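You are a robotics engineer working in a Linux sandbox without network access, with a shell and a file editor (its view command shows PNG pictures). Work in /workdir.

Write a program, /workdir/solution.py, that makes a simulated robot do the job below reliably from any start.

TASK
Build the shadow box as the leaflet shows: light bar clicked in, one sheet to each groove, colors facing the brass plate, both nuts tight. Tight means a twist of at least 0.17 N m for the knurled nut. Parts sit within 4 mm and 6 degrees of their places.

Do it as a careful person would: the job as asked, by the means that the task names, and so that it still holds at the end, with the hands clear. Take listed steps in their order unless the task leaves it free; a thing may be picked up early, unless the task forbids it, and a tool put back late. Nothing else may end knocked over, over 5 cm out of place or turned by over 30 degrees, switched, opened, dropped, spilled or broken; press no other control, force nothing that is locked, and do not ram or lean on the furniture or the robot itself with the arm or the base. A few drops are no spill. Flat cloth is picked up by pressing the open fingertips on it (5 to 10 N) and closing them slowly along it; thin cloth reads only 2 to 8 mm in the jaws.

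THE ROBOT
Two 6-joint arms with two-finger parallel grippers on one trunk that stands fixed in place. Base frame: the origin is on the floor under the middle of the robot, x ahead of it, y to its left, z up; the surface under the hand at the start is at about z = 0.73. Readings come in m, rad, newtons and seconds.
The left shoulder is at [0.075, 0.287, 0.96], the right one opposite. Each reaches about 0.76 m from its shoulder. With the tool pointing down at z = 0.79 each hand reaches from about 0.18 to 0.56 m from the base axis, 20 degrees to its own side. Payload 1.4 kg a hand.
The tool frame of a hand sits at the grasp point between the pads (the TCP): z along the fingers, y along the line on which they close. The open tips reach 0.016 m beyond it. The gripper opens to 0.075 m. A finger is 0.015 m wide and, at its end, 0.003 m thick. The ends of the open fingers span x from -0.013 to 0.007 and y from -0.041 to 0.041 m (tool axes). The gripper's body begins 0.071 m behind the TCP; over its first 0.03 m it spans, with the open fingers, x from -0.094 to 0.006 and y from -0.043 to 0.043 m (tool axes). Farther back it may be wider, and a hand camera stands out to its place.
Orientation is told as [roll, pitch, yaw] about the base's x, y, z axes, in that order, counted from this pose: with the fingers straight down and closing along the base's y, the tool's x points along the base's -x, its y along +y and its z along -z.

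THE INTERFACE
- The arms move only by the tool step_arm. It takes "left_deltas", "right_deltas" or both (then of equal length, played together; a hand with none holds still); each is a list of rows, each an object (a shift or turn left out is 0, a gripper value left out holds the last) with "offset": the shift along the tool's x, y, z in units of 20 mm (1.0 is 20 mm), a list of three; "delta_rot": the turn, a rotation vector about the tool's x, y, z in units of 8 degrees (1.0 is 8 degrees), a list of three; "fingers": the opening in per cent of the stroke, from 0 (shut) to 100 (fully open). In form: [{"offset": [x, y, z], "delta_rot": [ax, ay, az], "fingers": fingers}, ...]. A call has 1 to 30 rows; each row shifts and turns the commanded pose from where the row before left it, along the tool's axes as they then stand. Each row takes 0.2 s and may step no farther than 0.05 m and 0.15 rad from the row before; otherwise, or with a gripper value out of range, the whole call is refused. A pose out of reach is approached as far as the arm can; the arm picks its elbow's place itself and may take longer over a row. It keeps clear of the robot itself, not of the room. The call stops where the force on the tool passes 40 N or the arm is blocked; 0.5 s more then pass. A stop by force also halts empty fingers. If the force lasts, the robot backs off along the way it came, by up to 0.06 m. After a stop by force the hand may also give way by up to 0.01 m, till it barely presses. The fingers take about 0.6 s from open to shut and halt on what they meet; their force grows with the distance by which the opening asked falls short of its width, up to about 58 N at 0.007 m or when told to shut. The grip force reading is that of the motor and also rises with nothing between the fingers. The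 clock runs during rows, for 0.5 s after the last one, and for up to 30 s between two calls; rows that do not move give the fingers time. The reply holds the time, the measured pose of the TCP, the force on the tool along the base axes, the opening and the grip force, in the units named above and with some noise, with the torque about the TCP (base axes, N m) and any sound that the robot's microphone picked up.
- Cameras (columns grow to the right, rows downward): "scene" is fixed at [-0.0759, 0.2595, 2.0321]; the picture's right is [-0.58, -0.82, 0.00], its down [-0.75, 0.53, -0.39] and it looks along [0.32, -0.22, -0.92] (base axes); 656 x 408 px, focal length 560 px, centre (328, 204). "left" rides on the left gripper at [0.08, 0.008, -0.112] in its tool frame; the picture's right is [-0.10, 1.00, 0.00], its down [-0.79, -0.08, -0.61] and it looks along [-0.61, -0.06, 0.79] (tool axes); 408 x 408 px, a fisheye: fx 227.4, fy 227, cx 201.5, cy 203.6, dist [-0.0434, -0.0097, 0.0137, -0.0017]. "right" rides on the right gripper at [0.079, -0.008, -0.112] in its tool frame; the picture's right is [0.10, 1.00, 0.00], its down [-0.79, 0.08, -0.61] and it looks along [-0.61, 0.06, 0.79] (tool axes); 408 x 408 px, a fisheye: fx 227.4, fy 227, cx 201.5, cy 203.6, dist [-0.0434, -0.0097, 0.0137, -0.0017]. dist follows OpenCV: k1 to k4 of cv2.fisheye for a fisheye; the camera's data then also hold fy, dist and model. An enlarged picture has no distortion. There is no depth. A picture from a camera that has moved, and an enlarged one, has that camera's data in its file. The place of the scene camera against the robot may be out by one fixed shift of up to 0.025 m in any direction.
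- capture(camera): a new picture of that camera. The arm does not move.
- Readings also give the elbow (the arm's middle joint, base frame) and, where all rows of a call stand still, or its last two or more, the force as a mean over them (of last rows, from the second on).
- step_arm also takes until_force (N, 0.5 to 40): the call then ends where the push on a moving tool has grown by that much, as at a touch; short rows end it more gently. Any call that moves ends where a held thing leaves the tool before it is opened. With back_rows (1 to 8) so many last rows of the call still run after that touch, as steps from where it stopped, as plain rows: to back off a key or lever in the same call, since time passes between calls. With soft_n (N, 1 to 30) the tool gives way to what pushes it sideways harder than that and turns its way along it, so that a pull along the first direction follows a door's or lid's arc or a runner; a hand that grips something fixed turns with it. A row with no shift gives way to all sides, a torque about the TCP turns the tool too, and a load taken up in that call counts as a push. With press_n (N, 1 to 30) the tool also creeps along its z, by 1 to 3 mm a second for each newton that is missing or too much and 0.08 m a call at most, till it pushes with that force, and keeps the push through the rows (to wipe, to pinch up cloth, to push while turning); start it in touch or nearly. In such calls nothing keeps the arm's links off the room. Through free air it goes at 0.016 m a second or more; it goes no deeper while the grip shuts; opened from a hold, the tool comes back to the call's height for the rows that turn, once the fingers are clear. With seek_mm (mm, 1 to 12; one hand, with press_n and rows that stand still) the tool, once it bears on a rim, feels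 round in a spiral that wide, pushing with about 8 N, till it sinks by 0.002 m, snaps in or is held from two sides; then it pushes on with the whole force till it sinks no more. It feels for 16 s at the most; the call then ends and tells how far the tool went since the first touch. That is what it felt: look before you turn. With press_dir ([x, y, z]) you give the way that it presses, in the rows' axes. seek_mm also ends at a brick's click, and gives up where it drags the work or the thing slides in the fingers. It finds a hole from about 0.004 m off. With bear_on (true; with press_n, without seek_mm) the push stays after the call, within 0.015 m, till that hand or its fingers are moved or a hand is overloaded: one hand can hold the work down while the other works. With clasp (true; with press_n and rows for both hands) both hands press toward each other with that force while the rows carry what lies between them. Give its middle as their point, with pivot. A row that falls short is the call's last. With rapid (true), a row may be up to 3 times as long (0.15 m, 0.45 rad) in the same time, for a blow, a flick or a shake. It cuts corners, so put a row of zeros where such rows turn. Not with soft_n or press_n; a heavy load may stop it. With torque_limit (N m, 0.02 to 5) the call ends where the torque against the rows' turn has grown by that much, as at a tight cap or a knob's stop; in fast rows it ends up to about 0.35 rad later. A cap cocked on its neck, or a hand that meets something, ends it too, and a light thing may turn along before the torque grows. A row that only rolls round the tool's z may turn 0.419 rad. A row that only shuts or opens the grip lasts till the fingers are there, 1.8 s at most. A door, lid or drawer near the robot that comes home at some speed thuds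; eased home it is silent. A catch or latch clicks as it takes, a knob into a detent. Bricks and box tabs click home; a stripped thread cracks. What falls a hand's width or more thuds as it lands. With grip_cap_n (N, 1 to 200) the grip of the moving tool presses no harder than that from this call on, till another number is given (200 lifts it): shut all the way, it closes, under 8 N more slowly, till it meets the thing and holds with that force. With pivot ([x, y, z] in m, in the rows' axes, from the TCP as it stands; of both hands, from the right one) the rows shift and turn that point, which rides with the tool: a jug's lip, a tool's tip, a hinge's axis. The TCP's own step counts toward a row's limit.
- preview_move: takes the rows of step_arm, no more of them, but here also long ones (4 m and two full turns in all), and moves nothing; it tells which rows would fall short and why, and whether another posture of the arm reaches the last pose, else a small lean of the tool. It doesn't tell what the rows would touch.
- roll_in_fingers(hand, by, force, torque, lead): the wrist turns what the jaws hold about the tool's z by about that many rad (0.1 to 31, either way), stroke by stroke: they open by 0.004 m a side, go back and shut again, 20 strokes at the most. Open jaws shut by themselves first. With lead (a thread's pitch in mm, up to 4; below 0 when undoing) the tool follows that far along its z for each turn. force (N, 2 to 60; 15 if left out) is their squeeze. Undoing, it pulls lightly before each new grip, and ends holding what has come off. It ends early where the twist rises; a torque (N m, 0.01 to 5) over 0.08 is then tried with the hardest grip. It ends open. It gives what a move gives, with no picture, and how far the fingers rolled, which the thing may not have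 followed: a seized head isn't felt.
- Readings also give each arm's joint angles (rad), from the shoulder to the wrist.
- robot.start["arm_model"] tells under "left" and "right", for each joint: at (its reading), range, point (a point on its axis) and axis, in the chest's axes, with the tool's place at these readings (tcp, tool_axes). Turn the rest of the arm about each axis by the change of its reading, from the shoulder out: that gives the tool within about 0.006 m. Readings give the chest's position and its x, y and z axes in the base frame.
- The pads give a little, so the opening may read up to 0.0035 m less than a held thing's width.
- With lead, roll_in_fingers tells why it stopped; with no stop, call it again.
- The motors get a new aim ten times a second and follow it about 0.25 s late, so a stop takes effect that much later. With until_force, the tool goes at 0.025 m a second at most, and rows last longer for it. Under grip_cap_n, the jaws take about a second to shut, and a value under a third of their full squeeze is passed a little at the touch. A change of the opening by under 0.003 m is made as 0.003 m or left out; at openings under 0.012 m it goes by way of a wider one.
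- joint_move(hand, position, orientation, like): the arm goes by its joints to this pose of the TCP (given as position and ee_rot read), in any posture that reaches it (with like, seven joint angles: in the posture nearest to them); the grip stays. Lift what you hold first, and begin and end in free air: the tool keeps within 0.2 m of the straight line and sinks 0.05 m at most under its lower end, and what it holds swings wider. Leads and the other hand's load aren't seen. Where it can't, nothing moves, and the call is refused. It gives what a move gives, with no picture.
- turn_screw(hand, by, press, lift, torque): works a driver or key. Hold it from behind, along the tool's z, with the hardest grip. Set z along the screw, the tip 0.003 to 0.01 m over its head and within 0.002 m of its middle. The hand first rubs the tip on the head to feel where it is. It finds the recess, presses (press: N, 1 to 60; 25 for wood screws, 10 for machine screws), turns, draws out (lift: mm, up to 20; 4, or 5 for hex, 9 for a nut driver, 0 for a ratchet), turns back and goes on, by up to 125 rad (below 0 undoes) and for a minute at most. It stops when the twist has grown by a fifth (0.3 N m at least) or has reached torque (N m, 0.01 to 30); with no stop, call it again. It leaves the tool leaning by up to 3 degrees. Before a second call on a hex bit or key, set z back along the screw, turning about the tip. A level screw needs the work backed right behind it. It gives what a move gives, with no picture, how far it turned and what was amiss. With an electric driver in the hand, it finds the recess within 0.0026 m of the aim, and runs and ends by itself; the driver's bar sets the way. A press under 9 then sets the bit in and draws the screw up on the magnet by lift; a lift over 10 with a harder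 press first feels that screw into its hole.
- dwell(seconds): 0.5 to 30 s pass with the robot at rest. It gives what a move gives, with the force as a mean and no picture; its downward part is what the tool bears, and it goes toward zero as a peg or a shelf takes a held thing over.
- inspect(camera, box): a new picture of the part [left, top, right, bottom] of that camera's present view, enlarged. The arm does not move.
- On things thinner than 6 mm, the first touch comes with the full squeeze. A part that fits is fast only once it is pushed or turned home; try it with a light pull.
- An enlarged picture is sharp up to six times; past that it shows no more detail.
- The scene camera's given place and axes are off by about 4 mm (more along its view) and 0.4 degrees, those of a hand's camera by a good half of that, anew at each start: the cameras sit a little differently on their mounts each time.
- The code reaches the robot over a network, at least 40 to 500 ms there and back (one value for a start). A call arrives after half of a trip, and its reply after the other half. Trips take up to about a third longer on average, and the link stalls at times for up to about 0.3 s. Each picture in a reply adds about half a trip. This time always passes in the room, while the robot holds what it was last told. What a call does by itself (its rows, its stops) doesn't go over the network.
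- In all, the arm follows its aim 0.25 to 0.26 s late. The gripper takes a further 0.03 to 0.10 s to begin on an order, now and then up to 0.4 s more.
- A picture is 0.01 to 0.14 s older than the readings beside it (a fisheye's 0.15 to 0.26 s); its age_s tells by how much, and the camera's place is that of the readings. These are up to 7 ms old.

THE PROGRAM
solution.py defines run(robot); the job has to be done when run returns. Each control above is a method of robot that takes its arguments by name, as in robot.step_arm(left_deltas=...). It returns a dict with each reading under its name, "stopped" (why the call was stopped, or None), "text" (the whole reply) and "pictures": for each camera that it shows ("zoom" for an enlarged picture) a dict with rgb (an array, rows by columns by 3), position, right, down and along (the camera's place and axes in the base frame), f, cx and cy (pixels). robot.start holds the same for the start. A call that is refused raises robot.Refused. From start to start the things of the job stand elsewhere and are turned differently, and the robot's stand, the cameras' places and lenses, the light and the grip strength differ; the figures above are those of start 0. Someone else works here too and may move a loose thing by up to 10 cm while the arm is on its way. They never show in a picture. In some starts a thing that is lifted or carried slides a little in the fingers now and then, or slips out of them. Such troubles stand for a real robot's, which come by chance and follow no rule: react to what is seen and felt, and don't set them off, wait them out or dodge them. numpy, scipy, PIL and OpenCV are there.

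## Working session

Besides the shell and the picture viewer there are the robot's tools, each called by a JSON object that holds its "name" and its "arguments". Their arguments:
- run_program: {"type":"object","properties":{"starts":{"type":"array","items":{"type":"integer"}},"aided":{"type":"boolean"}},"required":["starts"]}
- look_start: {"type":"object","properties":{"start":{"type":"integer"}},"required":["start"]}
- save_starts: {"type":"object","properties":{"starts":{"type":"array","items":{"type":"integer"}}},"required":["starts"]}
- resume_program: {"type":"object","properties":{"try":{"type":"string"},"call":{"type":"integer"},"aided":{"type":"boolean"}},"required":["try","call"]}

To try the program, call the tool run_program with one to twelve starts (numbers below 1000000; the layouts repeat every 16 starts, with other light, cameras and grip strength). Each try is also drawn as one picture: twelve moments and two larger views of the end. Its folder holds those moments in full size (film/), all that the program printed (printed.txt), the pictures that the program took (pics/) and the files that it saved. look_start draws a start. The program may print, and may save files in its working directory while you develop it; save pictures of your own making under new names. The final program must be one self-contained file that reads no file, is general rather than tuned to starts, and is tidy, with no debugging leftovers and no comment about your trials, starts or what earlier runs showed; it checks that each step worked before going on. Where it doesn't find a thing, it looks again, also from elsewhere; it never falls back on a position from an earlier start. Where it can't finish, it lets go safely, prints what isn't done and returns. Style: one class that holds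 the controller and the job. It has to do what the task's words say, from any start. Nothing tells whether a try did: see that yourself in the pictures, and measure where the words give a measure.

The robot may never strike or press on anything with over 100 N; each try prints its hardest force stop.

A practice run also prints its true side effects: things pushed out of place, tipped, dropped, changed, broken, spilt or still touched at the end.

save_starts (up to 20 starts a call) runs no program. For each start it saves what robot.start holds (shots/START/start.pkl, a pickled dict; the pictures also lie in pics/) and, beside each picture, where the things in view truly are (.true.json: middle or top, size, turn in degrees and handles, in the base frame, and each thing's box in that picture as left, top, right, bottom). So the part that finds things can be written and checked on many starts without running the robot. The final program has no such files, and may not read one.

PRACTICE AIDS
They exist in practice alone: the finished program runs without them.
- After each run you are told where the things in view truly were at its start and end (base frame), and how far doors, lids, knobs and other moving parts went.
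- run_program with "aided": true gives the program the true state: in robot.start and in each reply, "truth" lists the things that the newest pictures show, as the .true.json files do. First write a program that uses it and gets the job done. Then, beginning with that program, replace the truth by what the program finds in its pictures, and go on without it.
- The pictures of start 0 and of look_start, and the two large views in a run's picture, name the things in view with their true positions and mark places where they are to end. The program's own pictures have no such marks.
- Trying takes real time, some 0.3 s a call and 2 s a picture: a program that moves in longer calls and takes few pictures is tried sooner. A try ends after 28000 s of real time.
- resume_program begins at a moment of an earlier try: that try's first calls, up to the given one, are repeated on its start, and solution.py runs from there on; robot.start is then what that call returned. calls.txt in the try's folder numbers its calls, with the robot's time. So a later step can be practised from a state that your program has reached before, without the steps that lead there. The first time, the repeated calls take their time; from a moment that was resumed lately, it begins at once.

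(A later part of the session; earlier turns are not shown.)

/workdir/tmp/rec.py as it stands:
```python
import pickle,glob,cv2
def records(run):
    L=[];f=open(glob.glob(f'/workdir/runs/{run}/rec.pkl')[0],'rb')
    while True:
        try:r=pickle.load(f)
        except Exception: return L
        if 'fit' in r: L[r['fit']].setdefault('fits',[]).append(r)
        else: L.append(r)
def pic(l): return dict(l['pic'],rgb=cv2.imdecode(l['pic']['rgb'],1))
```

```bash
cd /workdir; cat dev/dbg.py dev/devjob.py; cat tmp/x.sh tmp/s.sh tmp/w.py tmp/ed.py; head -90 runs/057_start61/log.txt | cut -c1-200
```

```text
np.set_printoptions(precision=2, suppress=True, linewidth=200)
def overlay(job, picture, fit=None, names=None, sc=2):
    im = cv2.resize(picture['rgb'][..., ::-1], None, fx=sc, fy=sc, interpolation=cv2.INTER_CUBIC)
    if fit is not None and hasattr(fit, 'marks'): m = fit.marks; hits = m.hits
    else:
        m = job.marks_on(picture, names); job.lay(picture, m); hits = np.ones(len(m.own))
    for p, h in zip(m.pixels, hits):
        cv2.circle(im, (int(p[0]*sc*16-8), int(p[1]*sc*16-8)), 7*sc, (0, 255, 0) if h > .4 else (0, 0, 255), -1, cv2.LINE_AA, 4)
    return im
def sheet(ims, name, n=4):
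    ims = list(ims); ims += [ims[0]*0]*(-len(ims) % n)
    cv2.imwrite(name, np.vstack([np.hstack(ims[i:i+n]) for i in range(0, len(ims), n)]))
def show(pose): 
    t = twist_of(pose); return '%s %s' % (np.round(t[:3]/MM, 1), np.round(t[3:]/DEG, 2))
def true_poses(truth):
    T = {}
    for t in truth:
        n = {'shadow box plinth': 'plinth', 'paper-cut tray': 'paper tray', 'woodwork tray': 'wood tray', 'grooved side': 'side', 'knurled nut': 'nut', 'shadow box lid': 'lid'}.get(t['name'], t['name'].replace(' paper-cut', ''))
        if 'foot_top_z' in t: T.setdefault(n, []).append(spot(*t['centre'][:2], t['foot_top_z'][0], t['yaw']*DEG) @ (BAR.rests[1] if n == 'light bar' and t.get('tilt', 0) > 45 else np.eye(4)))
    return T
def form_of(n):
    return PAPER_TRAY if n == 'paper tray' else WOOD_TRAY if n == 'wood tray' else dict(plinth=PLINTH, side=SIDE, nut=NUT, lid=LID, bar=BAR).get(n.split()[-1], SHEET)
def seed_truth(job, truth):
    T = true_poses(truth)
    for n in ['plinth', 'paper tray', 'wood tray', 'lid', 'light bar']: job.put(n, T[n][0], spread(1, 1, .2, yaw=.5), form=form_of(n))
    for n, p in zip(('left side', 'right side'), sorted(T['side'], key=lambda p: p[0, 3])): job.put(n, inverse(job.where('paper tray')) @ p, spread(1, 1, .2, .2, .5, .5), 'paper tray', SIDE)
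    for n, p in zip(('right nut', 'left nut'), T['nut']): job.put(n, p, spread(1, 1, .2), form=NUT)
    for h in HANDS:
        for n in RACKED[h]: job.put(n, inverse(job.where(TRAYS[h])) @ T[n][0], spread(1, 2, .3, 2, .1, .5), TRAYS[h], SHEET)
    job.middle = np.mean([job.where(t)[:3, 3] for t in TRAYS.values()], axis=0); x, y, _ = job.middle
    job.furniture += [box + (x, y, 0) for box in LEAFLET]; job.missing = set()
    for n in LOOSE: job.attach(n, 'wood tray', spread(1, 1, .2, yaw=.5))

import pickle, time, traceback, base64, zlib, re
LOG = open('log.txt', 'w'); REC = open('rec.pkl', 'wb')
def say(*a): print(*a, file=LOG, flush=True)
class Counted:
    fuse = None
    def __init__(self, robot, n=0): self.r = robot; self.n = n; self.start = robot.start; self.Refused = robot.Refused; self.t = 0; self.truth = []; self.known = {}; self.watch(robot.start)
    def watch(self, r):
        if not r.get('truth'): return
        self.truth = r['truth']; T = {}
        for t in r['truth']: T.setdefault(t['name'], []).append(np.r_[np.array(t['centre']) / MM, t.get('yaw', 0), t.get('tilt', 0)])
        for n, ps in T.items():
            old = self.known.setdefault(n, [])
            for p in ps:
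                if not any(np.linalg.norm((p - q)[:3]) < 6 and abs(p - q)[4] < 4 for q in old[-40:] if len(ps) > 1 or 'nut' in n or 'side' in n or q is old[-1]):
                    if old: say('   truth#%d %s %s' % (self.n, n, np.round(p).astype(int)))
                    old.append(p)
    def __getattr__(self, name):
        f = getattr(self.r, name)
        def call(**k):
            self.n += 1
            key = self.fuse and self.fuse[0] + '_deltas'
            if name == 'step_arm' and key in k and 'offset' in k[key][0]:
                rows = k[key]
                if self.fuse[1] < len(rows):
                    i, w = self.fuse[1:]; self.fuse = None; rows = rows[:i + 3][:28]; rows[min(i, len(rows) - 1)]['fingers'] = w
                    r = f(**{key: rows + [{}, {}]}); self.n += 1; r = f(**{key: [{'fingers': 0}]}); self.t = r['t']; say('   #%d DROPPED' % self.n)
                    return dict(r, text='out of reach')
                self.fuse[1] -= len(rows)
            r = f(**k); self.t = r.get('t', self.t)
            extra = [l for l in r['text'].split('\n') if l.strip() and not re.match(r'(t:|left_|right_|chest|left joints|right joints|picture|camera|stops so far)', l)]
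            if name not in ('inspect', 'capture') and extra: say('   #%d %s: %s' % (self.n, name, ' | '.join(extra)[:600]))
            self.watch(r)
            return r
        return call
class Dev(ShadowBoxJob):
    missing = set(); done = 0; aims = None; tag = 'start'; shots = 0
    def __init__(self, robot, ck=None):
        if ck is None: super().__init__(Counted(robot)); return
        d = pickle.loads(zlib.decompress(base64.b64decode(ck)))
        self.robot = Counted(robot, d.pop('calls')); self.__dict__.update(d); self.shots = 0
        for n, p in self.parts.items(): p.form = form_of(n)
        if isinstance(self.furniture, dict): self.furniture = FURNITURE + [box + (*self.middle[:2], 0) for box in LEAFLET]
        for a in self.arms.values(): a.push = getattr(a, 'push', 0 * Z); a.anchor = getattr(a, 'anchor', a.read[:3, 3])
        self.note(robot.start) if 'left_position' in robot.start else None
    def check(self, tag):
        d = {k: v for k, v in self.__dict__.items() if k not in ('robot', 'parts', 'reply', 'lenses')}
        d['parts'] = {n: SimpleNamespace(**{**vars(p), 'form': None}) for n, p in self.parts.items()}
        d['lenses'] = {n: dict(l, rgb=np.zeros(l['rgb'].shape[:2], bool)) for n, l in self.lenses.items()}
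        d['calls'] = self.robot.n
        pickle.dump(d, open('ck_%d.pkl' % self.robot.n, 'wb')); say('== %s: checkpoint %d t=%.0f cpu=%.0f' % (tag, self.robot.n, self.robot.t, time.process_time()))
    def steps(self):
        def wrapped(title, step):
            def f():
                self.tag = title.split(' the ')[-1]; self.aims = None
                try: step()
                except Setback as e: say('!! %s: %s @%s' % (self.tag, e, '>'.join(l.name for l in traceback.extract_tb(e.__traceback__)[1:]))); self.peek(); raise
                self.done += 1; self.peek(False); self.check(title)
            return f
        return [(t, wrapped(t, s)) for t, s in super().steps()][self.done:STOP]
    def take_over(self, hand, name, *a):
        super().take_over(hand, name, *a)
        if DROPS.get(name): k = DROPS[name].pop(0); self.robot.fuse = k and [hand, k, (self.arms[hand].gap + .006) / .075 * 100]
    def peek(self, tell=True):
        if PEEK:
            self.robot.capture(camera='scene'); T = true_poses(self.robot.truth); out = []
            for n in self.things().keys() - HANDS.keys():
                ps = T.get(n) or T.get(n.split()[-1])
                if ps:
                    d = min((p - self.where(n) for p in ps), key=lambda d: np.linalg.norm(d[:3, 3]))[:3, 3] / MM
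                    if np.linalg.norm(d) > 14: out.append('%s %s' % (n, np.round(d)))
            if out and tell: say('   ?? model off:', *out)
    def recover(self, lost):
        self.check('before recovery %s' % (lost,)); self.aims = None
        try: super().recover(lost)
        except Setback as e: say('!! recovery: %s' % e); raise
    def develop(self, hand, picture):
        self.shots += 1
        pickle.dump(dict(number=self.shots - 1, cam=hand, pic=dict(picture, rgb=cv2.imencode('.png', picture['rgb'])[1]), tag=self.tag, r={k: v for k, v in self.reply.items() if k not in ('pictures', 'text', 'truth')}, truth=self.robot.truth, call=self.robot.n, state=self.snapshot()), REC); REC.flush()
        return dict(super().develop(hand, picture), number=self.shots - 1)
    def match(self, picture, names):
        f = super().match(picture, names); f.number = picture['number']; f.names = names; self.tried.append(f)
        pickle.dump(dict(fit=picture['number'], names=names, q=f.quality, px=f.marks.pixels if f.count else None, hits=f.marks.hits if f.count else None), REC)
        return f
    tried = []
    def pick_out(self, hand, name, *a):
        Dev.tried = []; Dev.bests = []; r = super().pick_out(hand, name, *a); p = r.start[1][name] @ nudge(r.change[self.parts[name].index:][:6]) if r else np.eye(4)
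        say(' pick[%d] %s %s %s' % (r.number if r else -1, hand, name, 'at %s %.0f' % (np.round(p[:3, 3] / MM), heading(p) / DEG) if r and r.likeness > LIKELY else 'NONE'), *['%.2f' % f.likeness for f in self.bests], 'ev %.0f' % r.evidence if r else ''); return r
    bests = []
    def either_way(self, *a): f = super().either_way(*a); self.bests.append(f); return f
    def find_front(self, hand, name):
        super().find_front(hand, name); say(' front[%d] %s %s' % (self.shots - 1, name, heading(self.where(name)) // DEG), *['%.0f/%.2f' % (f.evidence, f.likeness) for f in self.tried[-2:]])
    def see(self, picture, *names, **k):
        h = picture['hand']; before = {n: inverse(self.where(h)) @ self.where(n) for n in names[:2]}; Dev.tried = []
        r = super().see(picture, *names, **k); f = max(self.tried, key=lambda f: f.quality)
        say(' see[%d] %s q%s n%d s%.1f%s' % (picture['number'], h, '/'.join('%.2f' % f.quality for f in self.tried), f.count, f.surprise, '' if r else ' FAIL'),
            '; '.join('%s %s' % (n, show(inverse(before[n]) @ inverse(self.where(h)) @ self.where(n))) for n in before), ' '.join('%.2f/%d' % (f.marks.hits[f.marks.part == k].sum() / max(1, (f.marks.part == k).sum()), (f.marks.part == k).sum()) for k in range(len(names))) if f.count and len(names) > 1 else '')
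        if self.aims and r: say('      rel', show(inverse(self.where('plinth') @ self.aims[1]) @ self.where(self.aims[0])))
        return r
    def bring(self, hand, name, place, *a): self.aims = name, place; super().bring(hand, name, place, *a)
    def off_place(self, name, place): say('   off', name, show(inverse(self.where('plinth') @ place) @ self.where(name))); return super().off_place(name, place)
    def sort_sheets(self, hand):
        super().sort_sheets(hand); say(' sorted', [(n, round(self.parts[n].pose[1, 3] / MM)) for n in RACKED[hand]])
    def stroke(self, hand, name, yaws, *a):
        r = super().stroke(hand, name, yaws, *a); say(' stroke', name, round((yaws[0] - yaws[-1]) / DEG), 'turned %.0f' % (r[0] / DEG), r[1], 'h %.1f' % (self.parts[name].pose[2, 3] / MM - 152), [(t['centre'][2], t['yaw']) for t in self.robot.truth if 'nut' in t['name'] or 'lid' in t['name']]); return r
    def watch(self, hand, *a):
        r = super().watch(hand, *a); say(' watch', hand, r, round(heading(self.where(hand) @ frame(rotation=DOWN)) / DEG)); return r
    def grip(self, hand, gap, **k):
        g = super().grip(hand, gap, **k); say(' grip %s %.1f -> %.1f (%.0f N)' % (hand, gap / MM, g / MM, self.reply[hand + '_grip_force'])); return g
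    def play(self, hand, path, *a, **k):
        try: super().play(hand, path, *a, **k)
        finally:
            arm = self.arms[hand]
            say(' move#%d %s rows %d at %s lag %s F %s Tz %.2f gap %.1f' % (self.robot.n, hand, len(path), np.round(self.where(hand)[:3, 3] / MM).astype(int), np.round(self.err(hand, self.true_tool(hand, arm.wish)[0]), 1), arm.force, self.reply[hand + '_torque'][2], arm.gap / MM))
    def snapshot(self):
        return dict(mount={h: a.mount for h, a in self.arms.items()}, cov=self.covariance.astype(np.float32), errors={h: a.errors.copy() for h, a in self.arms.items()},
            parts={n: (p.index, p.pose.copy(), p.parent) for n, p in self.parts.items()}, furniture=self.furniture, missing=set(self.missing))
    def err(self, hand, pose):
        a = self.where(hand); return np.r_[(a[:3, 3] - pose[:3, 3]) / MM, twist_of(a @ inverse(pose))[3:] / DEG]
def P(p, yaw=0, tilt=0, lean=0): return frame(p, pointing(yaw * DEG, tilt * DEG, lean * DEG))
CK = None; STOP = None; DROPS = {}; PEEK = True
def body(j): j.run()
def run(robot):
    j = Dev(robot, CK)
    try: body(j)
    except Exception: tb = traceback.format_exc().split('\n'); say('!! ERROR', ' '.join([l.split()[-1] for l in tb if 'File' in l] + tb[-2:])); print(tb[-2]); j.check('fail')
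    REC.flush(); say('end t=%.0f' % j.robot.t)
#!/bin/bash
# x.sh "python line" RUN_startN CALL
cd /workdir; (cat dev/e26.py; echo "$1") > tmp/x.py; dev/build.sh tmp/x.py $2 $3
#!/bin/bash
# s.sh RUN [pattern]: summary of a batch
for d in $(ls -dv /workdir/runs/$1_start*); do echo "--${d##*start}: $(grep '^==' $d/log.txt | grep -v recovery | tail -1 | cut -c4-) $(tail -1 $d/log.txt | cut -c1-12)"; grep -E "${2:-^!!|FAIL|NONE|step_arm: [^h]|thud|\?\?}" $d/log.txt | sed 's/  */ /g; s/; the commanded pose is now the measured one//; s/\[ /[/g' | cut -c1-${W:-130} | uniq | head -${N:-8}; done
import sys,cv2,numpy as np;sys.path.insert(0,'/workdir/tmp')
from rec import *
# w.py ncols scale run:sel,sel ... [raw] : pictures with the best fit's marks
n=int(sys.argv[1]);S=int(408*float(sys.argv[2]));ims=[]
for a in sys.argv[3:]:
  if a=='raw': continue
  run,ws=a.split('=');L=records(run.replace('_','_start'));sel=[]
  for w in ws.split(','):
    if w[0].isdigit() or w[0]=='-':
        a=w.split(':');sel+=[i%len(L) for i in range(int(a[0]),int(a[-1])+1)]
    else: sel+=[i for i,l in enumerate(L) if l['tag']==w]
  for i in sel:
    im=pic(L[i])['rgb'][...,::-1];k=S/max(im.shape[:2])
    im=cv2.resize((255*(im/255.)**.8).astype(np.uint8),None,fx=k,fy=k,interpolation=cv2.INTER_CUBIC)
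    for f in sorted(L[i].get('fits',[]),key=lambda f:f['q'])[-1:] if 'raw' not in sys.argv else []:
        if f['px'] is not None:
            for p,h in zip(f['px'],f['hits']): cv2.circle(im,(int(p[0]*k*16-8),int(p[1]*k*16-8)),12,(0,255,0) if h>.4 else (0,0,255),-1,cv2.LINE_AA,4)
    im=np.pad(im,((0,S-im.shape[0]),(0,S-im.shape[1]),(0,0)));cv2.putText(im,f"{run[4:]}:{i} {L[i]['cam'][0]} {L[i]['tag']}",(4,16),0,.5,(255,0,255),1);ims.append(im)
ims+=[ims[0]*0]*(-len(ims)%n)
cv2.imwrite('/workdir/tmp/m.png',np.vstack([np.hstack(ims[i:i+n]) for i in range(0,len(ims),n)]))
import os;os.chdir('/workdir')
def sub(f,a,b,c=1):
    s=open(f).read(); assert a in s,(f,a); open(f,'w').write(s.replace(a,b,c))
def cut(f,a,b,new):
    s=open(f).read();i=s.index(a);k=s.index(b,i) if b else len(s);open(f,'w').write(s[:i]+new+s[k:])
   truth#334 knurled nut [ 456 -489  742  117    0]
 grip left 20.0 -> 19.8 (0 N)
 move#336 left rows 18 at [282 236 884] lag [-2.7 -0.  -1.1 -0.   0.8 -0.1] F [ 1.4 -1.   0.4] Tz 0.02 gap 19.8
   truth#337 grooved side [294  -3 805 -91   0]
 see[0] left q0.71/0.72 n192 s0.4 squirrel [0.5 0.1 0.5] [ 0.1  -0.02  0.09] 
 move#338 left rows 7 at [287 235 873] lag [ 2.7 -1.   0.6 -0.2 -0.6  0.2] F [ 0.3 -0.1  0.3] Tz -0.02 gap 19.8
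 see[1] left q0.72/0.71 n186 s0.5 squirrel [ 0.5 -0.  -0.2] [-0.02  0.01 -0.1 ] 
 move#340 left rows 8 at [285 236 851] lag [ 1.7 -0.2  0.6 -0.1 -0.6 -0.2] F [0.1 0.6 0.4] Tz 0.02 gap 19.8
 grip left 0.0 -> 1.4 (60 N)
 move#342 left rows 1 at [284 236 851] lag [-0.   0.3  0.2 -0.1  0.1  0. ] F [ 0.1 -0.7  1.3] Tz 0.01 gap 1.4
   #344 DROPPED
 move#344 left rows 15 at [284 237 950] lag [0. 0. 0. 0. 0. 0.] F [-0.3  0.2  0.1] Tz 0.04 gap 0.0
!! squirrel: the left arm has stopped: out of reach @fit_sheet>take>rise>glide>play>play
   truth#345 squirrel paper-cut [347 228 756 -90  90]
   ?? model off: squirrel [ 67.  -3. -80.]
== before recovery (): checkpoint 345 t=561 cpu=2
 move#346 left rows 1 at [284 237 950] lag [ 0.1  0.   0.1  0.  -0.1  0. ] F [ 0.3 -0.5 -0.5] Tz 0.04 gap 0.0
 move#347 left rows 6 at [285 237 973] lag [ 1.4 -0.1  2.7 -0.  -0.3 -0.1] F [-1.2 -0.6 -0.8] Tz -0.01 gap 0.0
 move#348 right rows 1 at [ 210 -442 1021] lag [ 0.1  0.   0.  -0.  -0.  -0. ] F [-0.1 -0.2 -0.1] Tz 0.04 gap 74.9
 grip left 0.0 -> 0.0 (46 N)
 move#350 left rows 9 at [ 280  261 1000] lag [-0.1  0.1 -0.5 -0.7 -0.2  0.1] F [-0.6  1.  -1.9] Tz -0.02 gap 0.0
 pick[6] left squirrel at [282. 249. 756.] -89 0.36 0.55 0.42 0.61 0.11 0.30 0.01 0.14 0.51 0.01 0.14 0.28 0.38 0.14 0.49 0.36 0.16 0.22 0.26 0.45 0.01 0.40 0.34 0.43 0.40 0.31 0.38 0.39 0.32 0.18 0.4
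 see[41] left q0.74/0.77 n328 s1.5 squirrel [ -0.7 -10.9  -3.7] [-8.18  0.01 -0.05] 
 move#391 left rows 19 at [ 210  441 1021] lag [ 0.3  0.6  0.7  0.  -0.1 -0.2] F [-0.8 -0.4  0. ] Tz -0.06 gap 0.0
 grip left 75.0 -> 74.9 (0 N)
 move#393 left rows 20 at [270 241 864] lag [-0.5 -0.1  0.2  0.3  0.2  0. ] F [0.9 0.6 1.7] Tz -0.01 gap 74.9
 watch left True 1
 front[42] squirrel -92.0 122/0.65 -15/0.28
 move#395 left rows 20 at [ 209  440 1019] lag [-0.9  0.  -1.   0.1 -0.3 -0.2] F [ 0.4 -1.  -0.6] Tz 0.01 gap 74.9
 grip left 18.0 -> 18.0 (0 N)
 move#397 left rows 25 at [313 349 783] lag [ 0.3  0.4  1.8 -0.1  0.3  0. ] F [-1.  -1.7  0.1] Tz -0.03 gap 18.0
 see[43] left q0.32/0.35/0.33/0.30/0.33 n171 s3.0 FAIL squirrel [0. 0. 0.] [0. 0. 0.] 
!! squirrel: the squirrel is not where it was @fit_sheet>take>set_right>take_up>take_hold
   ?? model off: squirrel [69. -8.  1.]
== before recovery ('squirrel',): checkpoint 399 t=614 cpu=17
 move#400 left rows 1 at [312 350 782] lag [-0.4  0.3 -0.2  0.1  0.2  0.2] F [ 1.1  0.  -0.3] Tz -0.06 gap 18.0
 move#401 right rows 1 at [ 210 -443 1021] lag [-0.  -0.1 -0.  -0.  -0.  -0.1] F [0.1 0.3 0.6] Tz 0.02 gap 74.9
 grip left 0.0 -> 0.0 (46 N)
 move#403 left rows 22 at [278 266 999] lag [ 0.8 -0.3 -0.5  0.1  0.2  0.3] F [1.2 0.4 0.1] Tz -0.01 gap 0.0
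 pick[45] left squirrel at [283. 245. 740.] -89 0.64 0.45 0.35 0.53 0.14 0.00 0.14 0.51 0.15 0.44 0.13 0.14 0.47 0.54 0.12 0.22 0.41 0.12 0.37 0.14 0.27 0.42 0.40 0.45 0.50 0.40 0.59 0.40 0.37 0.20 0.
 see[81] left q0.74/0.76 n230 s0.9 squirrel [-3.7  0.5  0.9] [-2.8  -0.1   1.96] 
 move#442 left rows 19 at [ 210  440 1021] lag [ 0.3  0.3  1.3  0.1 -0.3 -0.1] F [0.6 0.4 0.4] Tz 0.03 gap 0.0
 grip left 75.0 -> 74.9 (0 N)
 move#444 left rows 17 at [307 240 846] lag [ 0.3  0.  -0.  -0.2 -0.2  0.2] F [0.6 0.7 2.5] Tz -0.04 gap 74.9
 watch left True 2
 front[82] squirrel -92.0 85/0.64 15/0.51
 move#446 left rows 17 at [ 211  439 1018] lag [ 0.5 -0.9 -1.6 -0.2 -0.  -0.2] F [-0.3  0.  -1. ] Tz 0.00 gap 74.9
 grip left 18.0 -> 18.4 (0 N)
 move#448 left rows 19 at [389 349 775] lag [-1.2  0.7 -0.1  0.3  0.2 -0.3] F [ 0.6 -0.9  0.6] Tz 0.00 gap 18.4
 see[83] left q0.62/0.68/0.59/0.74/0.75 n265 s1.9 squirrel [-14.3 -23.8  -9.1] [-1.85 -4.3  -3.29] 
 move#450 left rows 10 at [375 361 781] lag [-0.4 -0.1  0.6 -0.  -0.  -0. ] F [0.  0.7 0.1] Tz -0.04 gap 18.4
 see[84] left q0.65/0.76 n234 s2.1 squirrel [-0.7 -0.  -1.7] [-0.81  0.8   0.6 ] 
 move#452 left rows 8 at [375 342 766] lag [-1.   0.  -0.7  0.4  0.1  0.1] F [1.  0.8 0.8] Tz -0.05 gap 18.4
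 grip left 0.0 -> 0.0 (42 N)
 grip left 18.0 -> 18.0 (0 N)
!! squirrel: the fingers have missed the squirrel @fit_sheet>take>set_right>take_up>take_hold
   ?? model off: squirrel [ 66. -32.  -8.]
== before recovery ('squirrel',): checkpoint 455 t=676 cpu=33
 move#456 left rows 1 at [375 342 766] lag [ 1.   0.8  1.   0.1 -0.2  0. ] F [ 0.8  0.4 -1.5] Tz 0.02 gap 18.0
 move#457 right rows 1 at [ 211 -444 1022] lag [ 0.1 -0.1  0.   0.   0.   0. ] F [-0.9  0.4 -1.4] Tz 0.01 gap 74.9
 grip left 0.0 -> 0.0 (46 N)
 move#459 left rows 25 at [ 280  290 1000] lag [ 0.1 -0.2 -0.2 -0.1 -0.   0.3] F [-0.4 -0.4 -2. ] Tz -0.04 gap 0.0
 pick[93] left squirrel at [343. 243. 737.] 91 0.53 0.34 0.30 0.26 0.00 0.07 0.51 0.57 0.16 0.13 0.47 0.48 0.00 0.16 0.41 0.01 0.14 0.49 0.38 0.32 0.41 0.34 0.46 0.26 0.16 0.09 0.41 0.57 0.55 0.45 0.4
 see[124] left q0.71/0.71 n280 s2.7 squirrel [-4.6  5.9 13.9] [-7.87 -0.46  3.64] 
 move#500 left rows 19 at [ 211  440 1021] lag [ 1.   0.6  1.1 -0.2 -0.4  0.2] F [ 1.   0.1 -0.9] Tz -0.02 gap 0.0
 grip left 75.0 -> 74.9 (0 N)
 move#502 left rows 24 at [387 279 910] lag [-2.5 -0.2 -2.5  0.2  0.5 -0.1] F [-0.4  0.   0.1] Tz 0.01 gap 74.9
 watch left True -120
 front[125] squirrel -90.0 88/0.55 58/0.62
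 move#504 left rows 24 at [ 210  441 1019] lag [-0.4  0.6 -0.9  0.1  0.3  0.2] F [-0.2 -0.8 -1.5] Tz -0.01 gap 74.9
 grip left 18.0 -> 17.6 (0 N)
 move#506 left rows 21 at [422 353 772] lag [ 1.   0.4  2.1  0.4 -0.4 -0.1] F [ 0.1 -0.3  0.5] Tz -0.02 gap 17.6
 see[126] left q0.60/0.61/0.42/0.41/0.41 n180 s2.3 squirrel [-3.9 -4.9  5.2] [-0.5  -0.72  0.5 ] 
 move#508 left rows 8 at [423 344 764] lag [ 0.2 -0.7  0.9 -0.2  0.4 -0.1] F [ 1.   2.1 -1.3] Tz 0.01 gap 17.6
 see[127] left q0.46/0.51/0.63/0.63/0.15 n175 s1.3 squirrel [ 5.9  3.2 -4.4] [1.37 2.17 4.5 ] 
   truth#510 rabbit paper-cut [418 215 791 -92   3]
   truth#510 cat paper-cut [542 211 791 -92   3]
   truth#510 squirrel paper-cut [353 218 756 -92  90]
   truth#510 paper-cut tray [414 177 742 -92   0]
 move#510 left rows 10 at [437 326 760] lag [ 4.8  6.9  8.6 -0.4 -0.3  1.4] F [-0.1  4.1  1.5] Tz -0.02 gap 17.6
 grip left 0.0 -> 0.0 (46 N)
 grip left 18.0 -> 17.6 (0 N)
!! squirrel: the fingers have missed the squirrel @fit_sheet>take>set_right>take_up>take_hold
   ?? model off: left side [   2. -158.    1.] paper tray [ 11. -17.   0.] squirrel [-101.  -24.   -0.] cat [ 15. -24.  -0.] rabbit [ 15. -18.   0.]
== before recovery ('squirrel',): checkpoint 513 t=742 cpu=51
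 move#514 left rows 1 at [438 319 764] lag [ 0.3 -1.3  0.4 -0.1 -0.1 -0.2] F [0.6 0.8 0.9] Tz 0.01 gap 18.0
 move#515 left rows 5 at [436 316 770] lag [-2.  -2.9 -3.9 -0.3  0.5 -0.4] F [-0.5  1.3 -0.8] Tz 0.03 gap 18.0
 move#516 right rows 1 at [ 211 -445 1023] lag [ 0.  -0.2 -0.2  0.1  0.1 -0.1] F [-1.5  0.1  0. ] Tz 0.03 gap 74.9
 grip left 0.0 -> 0.0 (46 N)
 move#519 left rows 30 at [453 268 960] lag [-1.3 -4.   0.1 -0.3 -0.2 -0.5] F [-0.3 -0.3 -0.9] Tz 0.01 gap 0.0
```

```bash
cd /workdir; python3 tmp/w.py 4 0.9 057_61=2,6,41,42,43,44,45,82,83,84,93,125; sed -n 1,40p dev/e26.py
```

```text
def body(j):
    steps = j.steps()
    for title, f in steps[:COUNT]:
        ok = j.attempt(f); say('@@', title, ok); print(title, ok)
        if not ok: break
    j.park_both(); j.robot.capture(camera='scene')
```

View /workdir/tmp/m.png

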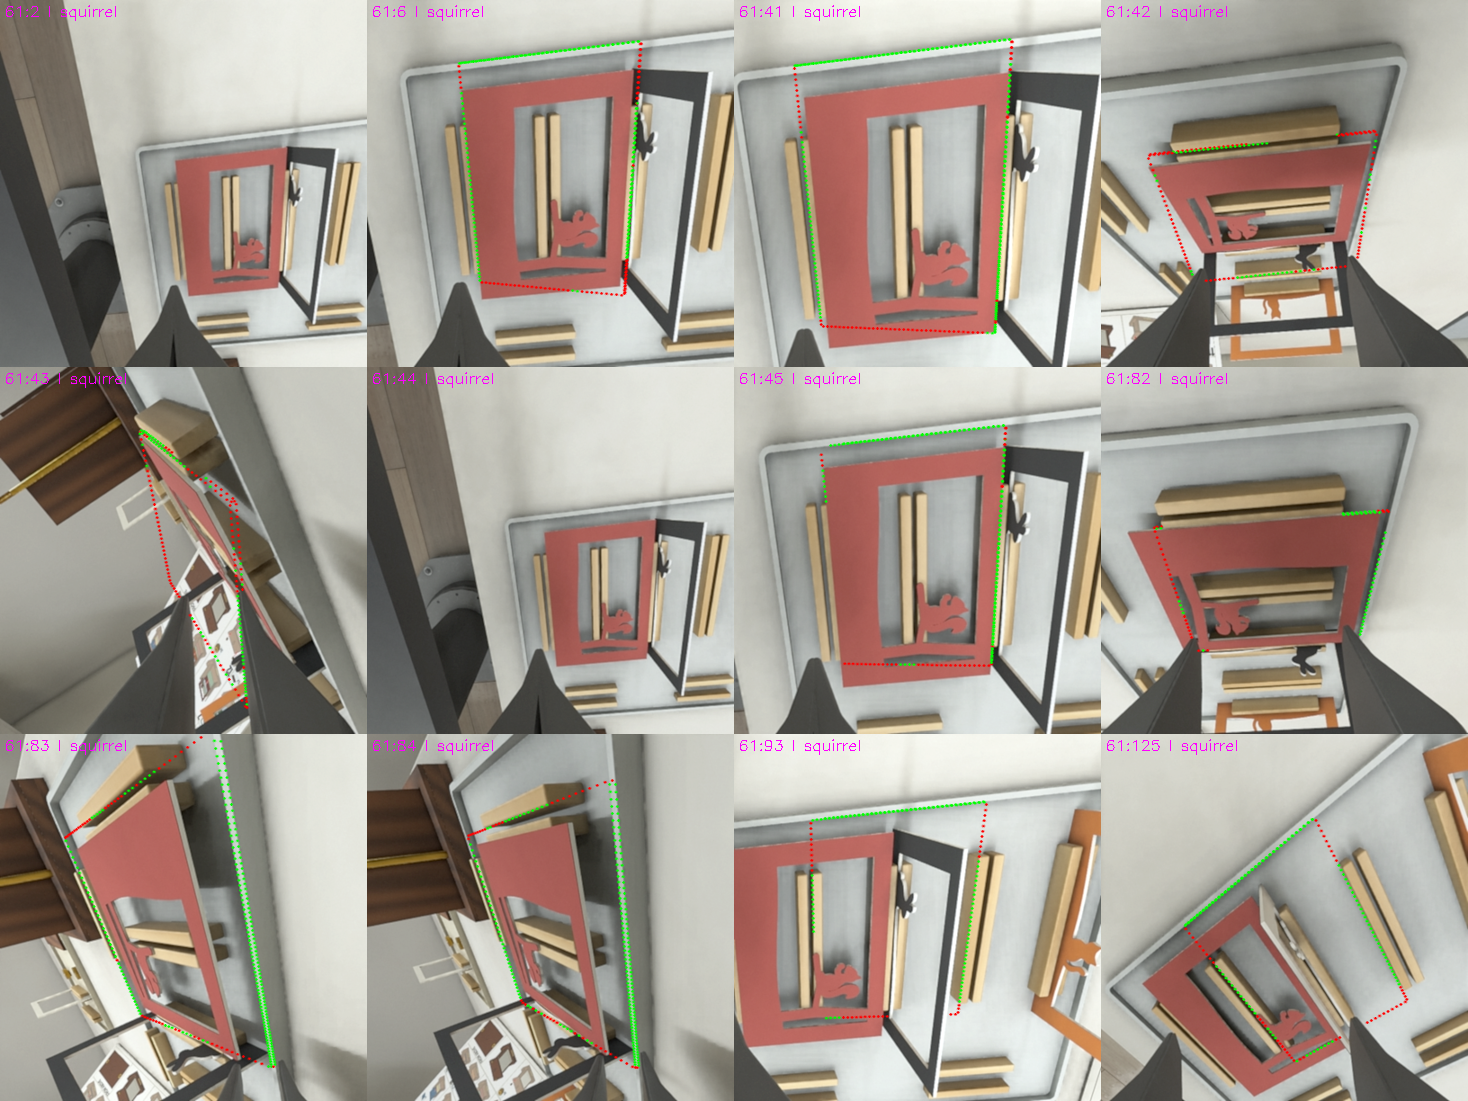

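```bash
cd /workdir; cat tmp/rp.py tmp/rec.py tmp/ck.py; ls runs | tail -30; ls runs/056*/ | head -30
```

```text
import sys;sys.path.insert(0,'/workdir/tmp')
from dry import *
from rec import *
_j=None
def restore(l,cls=ShadowBoxJob):
    global _j
    if _j is None: _j=make(0)
    j=_j;j.__class__=cls;s=l['state']
    for h,a in j.arms.items():
        a.mount=s['mount'][h];a.joints=None
    j.note(l['r'])
    for h,a in j.arms.items(): a.errors=s['errors'][h].copy()
    forms={n:p.form for n,p in j.parts.items()}
    for n,(i,p,par) in s['parts'].items(): j.parts[n]=SimpleNamespace(index=i,pose=p.copy(),parent=par,form=forms[n])
    j.covariance=s['cov'].astype(float);j.missing=set(s['missing']);j.strayed=set();j.furniture=list(s['furniture'].values()) if isinstance(s['furniture'],dict) else s['furniture']
    return j,j.develop(l['cam'],pic(l))
import pickle,glob,cv2
def records(run):
    L=[];f=open(glob.glob(f'/workdir/runs/{run}/rec.pkl')[0],'rb')
    while True:
        try:r=pickle.load(f)
        except Exception: return L
        if 'fit' in r: L[r['fit']].setdefault('fits',[]).append(r)
        else: L.append(r)
def pic(l): return dict(l['pic'],rgb=cv2.imdecode(l['pic']['rgb'],1))
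import sys;sys.path.insert(0,'tmp')
from dry import *
def load(run,n,cls=Dry):
    d=pickle.load(open('/workdir/runs/%s/ck_%d.pkl'%(run.replace('_','_start'),n),'rb'))
    j=make(0);j.__class__=cls;forms={n:p.form for n,p in j.parts.items()};d.pop('lenses');j.__dict__.update(d)
    for n,p in j.parts.items(): p.form=forms[n]
    return j
047_start1
047_start2
047_start4
047_start6
048_start1
048_start13
048_start2
048_start4
048_start8
049_start4
050_start2
051_start2
052_start28
052_start57
053_start49
053_start50
053_start51
053_start52
053_start53
053_start54
053_start55
053_start56
053_start58
053_start59
053_start61
053_start62
054_start61
055_start63
056_start61
057_start61
calls.txt
ck_254.pkl
ck_272.pkl
ck_289.pkl
ck_307.pkl
ck_326.pkl
ck_344.pkl
ck_361.pkl
ck_368.pkl
film
film.png
log.txt
pics
printed.txt
rec.pkl
solution.py
```

```bash
cd /workdir; cat tmp/dry.py; ls runs/056_start61/pics | head -50; ls runs/055_start63/pics | tail -8; grep -n "truth#\|DROPPED" runs/056_start61/log.txt | cut -c1-100
```

```text
import sys;sys.path.insert(0,'tmp')
from feas import *
import traceback
class Dry(ShadowBoxJob):
    target='moon'
    def play(self,hand,path,free=True,**k):
        a=self.arms[hand];room=min(map(joint_room,path[1:] or path)) if isinstance(path,list) else min(map(joint_room,path))
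        if room<.02: self.out.append('!room %s %s %.0f j%d'%(self.stage,hand,room/DEG,1+np.argmin(np.min([np.minimum(q-JOINT_LOW,JOINT_HIGH-q) for q in path],0))))
        if self.stage in('plinth','sheets apart','trays back','light bar') and not k.get('x'):
            w=min(np.min([outside(carry(inverse(self.where(n)),arm_points(hand,q)[0]),f.boxes[:,0],f.boxes[:,1]).min() for n,f in self.things().items() if n not in HANDS]) for q in (path[-1],path[len(path)//2]))
            if w<.045:self.out.append('!motor %s %.0f'%(self.stage,w/MM))
        self.rows+=len(path);self.calls+=1
        a.joints=a.wish=np.clip(path[-1],JOINT_LOW,JOINT_HIGH);self.reply=dict(text='heard: snap')
    def grip(self,hand,gap,**k):
        self.calls+=1
        self.arms[hand].gap=gap if gap else self.parts[self.target].form.width-.001
        return self.arms[hand].gap
    def press(self,hand,name,*a): super().press(hand,name,*a);return .006*('nut' in name)
    def either_way(self,*a): pass
    def adopt(self,*a): pass
    def sight_nut(self,*a): pass
    def holds(self,*a): return True
    def take_hold(self,hand,name,grasp,gap,*a,**k):
        self.target=name;super().take_hold(hand,name,grasp,gap,*a,**k)
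        c=self.gauge(hand,gap,ignore=[name])(self.arms[hand].joints)
        if c<.001 and name!='left nut':self.out.append('!tight %s %.1f'%(name,c/MM))
        if V and 'tray' in name: self.out.append('%s at %s'%(name,np.round(grasp[:2,3]/MM)))
    def let_go(self,hand,name,place,gap,*a):
        c=self.gauge(hand,gap,laden=False)(self.arms[hand].joints)
        if c<.000 and name!='left nut':self.out.append('!tight release %s %.1f'%(name,c/MM))
        super().let_go(hand,name,place,gap,*a)
    def stroke(self,hand,name,yaws,*a):
        self.target=name;super().stroke(hand,name,yaws,*a);self.parts[name].pose=lifted(self.parts[name].pose,-.005)
        if (yaws[0]-yaws[-1])/DEG<130:self.out.append('sweep %.0f'%((yaws[0]-yaws[-1])/DEG))
        return 0,a[0]
    def look(self,*a,**k): self.pics+=1;return True
    def survey(self): [self.hover(h,self.where('plinth')[:3,3]) for h in HANDS];self.park_both();self.find_front(self.nearer_hand('plinth'),'plinth')
    def sort_sheets(self,hand): self.watch(hand, np.vstack([carry(self.where(name), SHEET_BORDER) for name in RACKED[hand]]), fan(0,45))
    def watch(self,hand,points,yaw):
        t=time.time();r=super().watch(hand,points,yaw);p=self.where(hand);e=self.camera(hand)[0][:3,3]
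        d=points.mean(0)-e
        if V or not r:self.out.append('%s'%self.stage[:4]+(' %.0f/%.0f/%.0f/%.1f'%(np.arctan2(d[1],d[0])/DEG,np.arcsin(-unit(d)[2])/DEG,100*np.linalg.norm(d),self.in_sight(points,e,hand).mean()) if r else ' none'))
        return r
V='-v' in sys.argv
def make(s):
    j=world(s%16);j.__class__=Dry;j.out=[];j.rows=j.calls=j.pics=0;j.stage=''
    j.toppled={n for n in j.parts if j.where(n)[2,2]<.9}
    if s>=16:
        r=np.random.default_rng(s)
        for a in j.arms.values():a.errors[:18]=r.normal(size=18)*ARM_SPREAD[:18]*.8
    return j
if __name__=='__main__':
  for s in [int(a) for a in sys.argv[1:] if a[0]!='-']:
    j=make(s);t=time.time()
    for title,f in j.steps():
        j.stage=title.split(' the ')[-1]
        try:f()
        except Setback as e:
            j.out.append('FAIL %s: %s @%s'%(j.stage,e,[l.name for l in traceback.extract_tb(e.__traceback__)][1:-1]));break
    print('%d: rows %d %.0fs'%(s,j.rows,time.time()-t),*dict.fromkeys(j.out),sep=' | ',flush=True)
282_scene.json
282_scene.png
285_zoom.json
285_zoom.png
287_zoom.json
287_zoom.png
300_zoom.json
300_zoom.png
304_zoom.json
304_zoom.png
307_zoom.json
307_zoom.png
319_zoom.json
319_zoom.png
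324_zoom.json
324_zoom.png
326_zoom.json
326_zoom.png
338_zoom.json
338_zoom.png
342_zoom.json
342_zoom.png
344_zoom.json
344_zoom.png
358_zoom.json
358_zoom.png
363_zoom.json
363_zoom.png
365_zoom.json
365_zoom.png
379_zoom.json
379_zoom.png
383_zoom.json
383_zoom.png
385_zoom.json
385_zoom.png
397_zoom.json
397_zoom.png
401_zoom.json
401_zoom.png
403_zoom.json
403_zoom.png
415_zoom.json
415_zoom.png
450_zoom.json
450_zoom.png
451_zoom.json
451_zoom.png
452_zoom.json
452_zoom.png
453_zoom.json
453_zoom.png
1:   truth#243 grooved side [ 290 -159  805   89    0]
2:   truth#243 knurled nut [ 456 -489  742  117    0]
11:   truth#252 back board [ 539 -400  821  -90    1]
13:   #254 DROPPED
17:   truth#255 back board [ 603 -395  739  -90   98]
33:   truth#270 front pane [ 490 -400  870  -90    1]
35:   #272 DROPPED
39:   truth#273 front pane [ 301  -93  881 -105   46]
55:   #289 DROPPED
59:   truth#290 cat paper-cut [606 226 739 -90  98]
75:   truth#305 fir paper-cut [473 228 909 -90   3]
77:   #307 DROPPED
81:   truth#308 fir paper-cut [364  -5 790 -90  20]
98:   truth#324 moon paper-cut [348 228 910 -90   2]
100:   #326 DROPPED
104:   truth#327 fir paper-cut [ 396   -3  766 -115   52]
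105:   truth#327 moon paper-cut [ 492  -47  731 -119   90]
122:   #344 DROPPED
126:   truth#345 squirrel paper-cut [339 232 756 -90  90]
142:   #361 DROPPED
146:   truth#362 rabbit paper-cut [469 228 747 -90 101]
```

```bash
cd /workdir; for d in runs/04[3-9]_* runs/05[0-5]_*; do grep -H -E "slipped|has left|leaves|thud" $d/log.txt | cut -c1-170 | head -3; done | head -50
```

```text
grep: runs/043_start47/log.txt: No such file or directory
grep: runs/055_start63/log.txt: No such file or directory
```

```bash
cd /workdir; for d in runs/04[0-9]_* runs/05[0-5]_*; do [ -f $d/log.txt ] && grep -H -B1 -A3 -E "slip|out of the|left the|lands|thud" $d/log.txt | cut -c6-190 | head -12; done | head -120; cat runs/055_start63/printed.txt | tail -5
```

```text
041_start38/log.txt- move#460 right rows 8 at [ 419 -409  793] lag [ 0.   0.1 -1.1  0.1  0.3 -0.1] F [ 0.   0.7 -2.6] Tz -0.04 gap 21.2
041_start38/log.txt:   #461 step_arm: stopped in row 8 (right hand): the held thing left the tool; the commanded pose is now the measured one
041_start38/log.txt-   truth#461 knurled nut [ 431 -255  742  -91  180]
041_start38/log.txt- move#461 right rows 17 at [ 409 -266  860] lag [0. 0. 0. 0. 0. 0.] F [ 0.  -0.5 -0.3] Tz 0.05 gap 0.0
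041_start38/log.txt:!! right nut: the right arm has stopped: stopped in row 8 (right hand): the held thing left the tool; the commanded pose is now the measured one @start_nut>bring>bri
041_start38/log.txt-   ?? model off: wood tray [13.  4.  0.] right nut [  22.   11. -106.]
041_start38/log.txt-== before recovery (): checkpoint 462 t=786 cpu=62
041_start38/log.txt- move#463 left rows 1 at [ 213  440 1021] lag [ 1.   0.1 -0.5  0.  -0.3 -0.4] F [1.4 0.4 1.1] Tz 0.00 gap 75.1

041_start38/log.txt- move#496 right rows 6 at [ 288 -105  929] lag [ 0.3 -1.6 -0.1 -0.  -0.1  0. ] F [-0.2  0.6 -0.7] Tz 0.00 gap 12.8
041_start38/log.txt:   #497 step_arm: stopped in row 5 (right hand): the held thing left the tool; the commanded pose is now the measured one
041_start38/log.txt-   truth#497 knurled nut [314 -74 890  52   0]
046_start47/log.txt- move#196 left rows 1 at [308 201 861] lag [-0.2  0.1  0.2 -0.   0.1  0.1] F [-0.3  0.2  0.9] Tz 0.00 gap 13.6
046_start47/log.txt:   #197 step_arm: stopped in row 7 (left hand): the held thing left the tool; the commanded pose is now the measured one
046_start47/log.txt-   truth#197 grooved side [304 195 801 -90   0]
046_start47/log.txt- move#197 left rows 9 at [308 201 906] lag [0. 0. 0. 0. 0. 0.] F [-0.5 -0.4 -1.7] Tz -0.01 gap 0.0
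046_start47/log.txt:!! left side: the left arm has stopped: stopped in row 7 (left hand): the held thing left the tool; the commanded pose is now the measured one @fit_side>take_to>take
046_start47/log.txt-   ?? model off: cat [ 64. -11.   0.] front pane [-57.  -9.   0.] moon [63. -6.  0.] fir [126.  -8.   0.] rabbit [-122.  -12.    0.] left side [ 18.  -7. -45.] squir
046_start47/log.txt-== before recovery (): checkpoint 198 t=368 cpu=33
046_start47/log.txt- move#199 left rows 1 at [308 201 906] lag [ 0.2 -0.4 -0.5 -0.  -0.   0. ] F [-0.1 -0.4 -1. ] Tz 0.00 gap 0.0
048_start13/log.txt- move#309 left rows 1 at [346  97 861] lag [-0.4 -0.6  0.3 -0.1  0.1 -0.1] F [-0.7  0.1 -0.6] Tz -0.04 gap 13.4
048_start13/log.txt:   #310 step_arm: stopped in row 6 (left hand): the held thing left the tool; the commanded pose is now the measured one
048_start13/log.txt-   truth#310 grooved side [341  95 801 -90   0]
048_start13/log.txt- move#310 left rows 9 at [347  98 905] lag [0. 0. 0. 0. 0. 0.] F [-1.1 -0.1 -0.7] Tz -0.01 gap 0.0
048_start13/log.txt:!! left side: the left arm has stopped: stopped in row 6 (left hand): the held thing left the tool; the commanded pose is now the measured one @fit_side>take_to>take
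048_start13/log.txt-   ?? model off: front pane [-46.  -4.   0.] back board [54. -3.  0.] moon [68. -3.  0.] squirrel [-116.   -5.    0.] rabbit [-116.   -7.    0.] fir [132.  -4.   0.]
048_start13/log.txt-== before recovery (): checkpoint 311 t=570 cpu=61
048_start13/log.txt- move#312 left rows 1 at [347  98 904] lag [ 0.6  0.  -0.4 -0.1 -0.1 -0. ] F [ 0.3  0.2 -0.1] Tz 0.03 gap 0.0
048_start8/log.txt- move#235 right rows 1 at [289   0 885] lag [-0.1 -0.1  0.5  0.  -0.   0. ] F [-1.1 -0.3 -0.7] Tz 0.04 gap 13.4
048_start8/log.txt:   #236 step_arm: stopped in row 7 (right hand): the held thing left the tool; the commanded pose is now the measured one
048_start8/log.txt- move#236 right rows 9 at [290   0 934] lag [0. 0. 0. 0. 0. 0.] F [ 1.5  3.  -0.5] Tz -0.03 gap 0.0
048_start8/log.txt:!! right side: the right arm has stopped: stopped in row 7 (right hand): the held thing left the tool; the commanded pose is now the measured one @fit_side>take_to>ta
048_start8/log.txt-   ?? model off: back board [62. -4.  0.] fir [135.  -5.   0.] moon [72. -6.  0.] cat [73. -6.  0.] front pane [-38.  -4.   0.] rabbit [-113.   -9.    0.] right side 
048_start8/log.txt-== before recovery (): checkpoint 237 t=361 cpu=30
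048_start8/log.txt- move#238 left rows 1 at [ 210  439 1019] lag [ 0.1  0.  -0.1  0.1  0.  -0.1] F [-0.1  0.5 -0.1] Tz 0.00 gap 26.5

048_start8/log.txt- move#289 left rows 1 at [290 169 862] lag [-0.1  0.4  0.4  0.1  0.  -0. ] F [-0.7 -0.6 -0.4] Tz 0.00 gap 13.4
048_start8/log.txt:   #290 step_arm: stopped in row 5 (left hand): the held thing left the tool; the commanded pose is now the measured one
048_start8/log.txt-   truth#290 grooved side [286 163 801 -89   1]
048_start8/log.txt- move#290 left rows 9 at [288 171 903] lag [0. 0. 0. 0. 0. 0.] F [-1.1  0.1 -1.2] Tz -0.01 gap 0.0
054_start61/log.txt- move#586 right rows 1 at [ 428 -287  760] lag [-0.2  0.2  0.5 -0.   0.1  0.1] F [-0.7 -0.5  0.4] Tz -0.03 gap 21.2
054_start61/log.txt:   #587 step_arm: stopped in row 7 (right hand): the held thing left the tool; the commanded pose is now the measured one
054_start61/log.txt- move#587 right rows 8 at [ 428 -288  798] lag [0. 0. 0. 0. 0. 0.] F [ 1.9 -0.3 -1.5] Tz 0.00 gap 0.0
054_start61/log.txt:!! left nut: the right arm has stopped: stopped in row 7 (right hand): the held thing left the tool; the commanded pose is now the measured one @start_nut>take_to>ta
054_start61/log.txt-   ?? model off: left side [  -1. -155.    1.] left nut [  1.  -0. -38.]
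054_start61/log.txt-== before recovery (): checkpoint 588 t=1060 cpu=77
054_start61/log.txt- move#589 left rows 1 at [ 210  442 1021] lag [ 0.4 -0.4  0.1 -0.2 -0.1 -0. ] F [-0.3  0.1  0.1] Tz 0.02 gap 74.9
    fits.append(self.either_way(hand, name, lifted(pose, rise)))
                ~~~~~~~~~~~~~~~^^^^^^^^^^^^^^^^^^^^^^^^^^^^^^^^
  File "solution.py", line 1252, in either_way
    return max(fits, key=lambda fit: fit.evidence)
ValueError: max() iterable argument is empty
```

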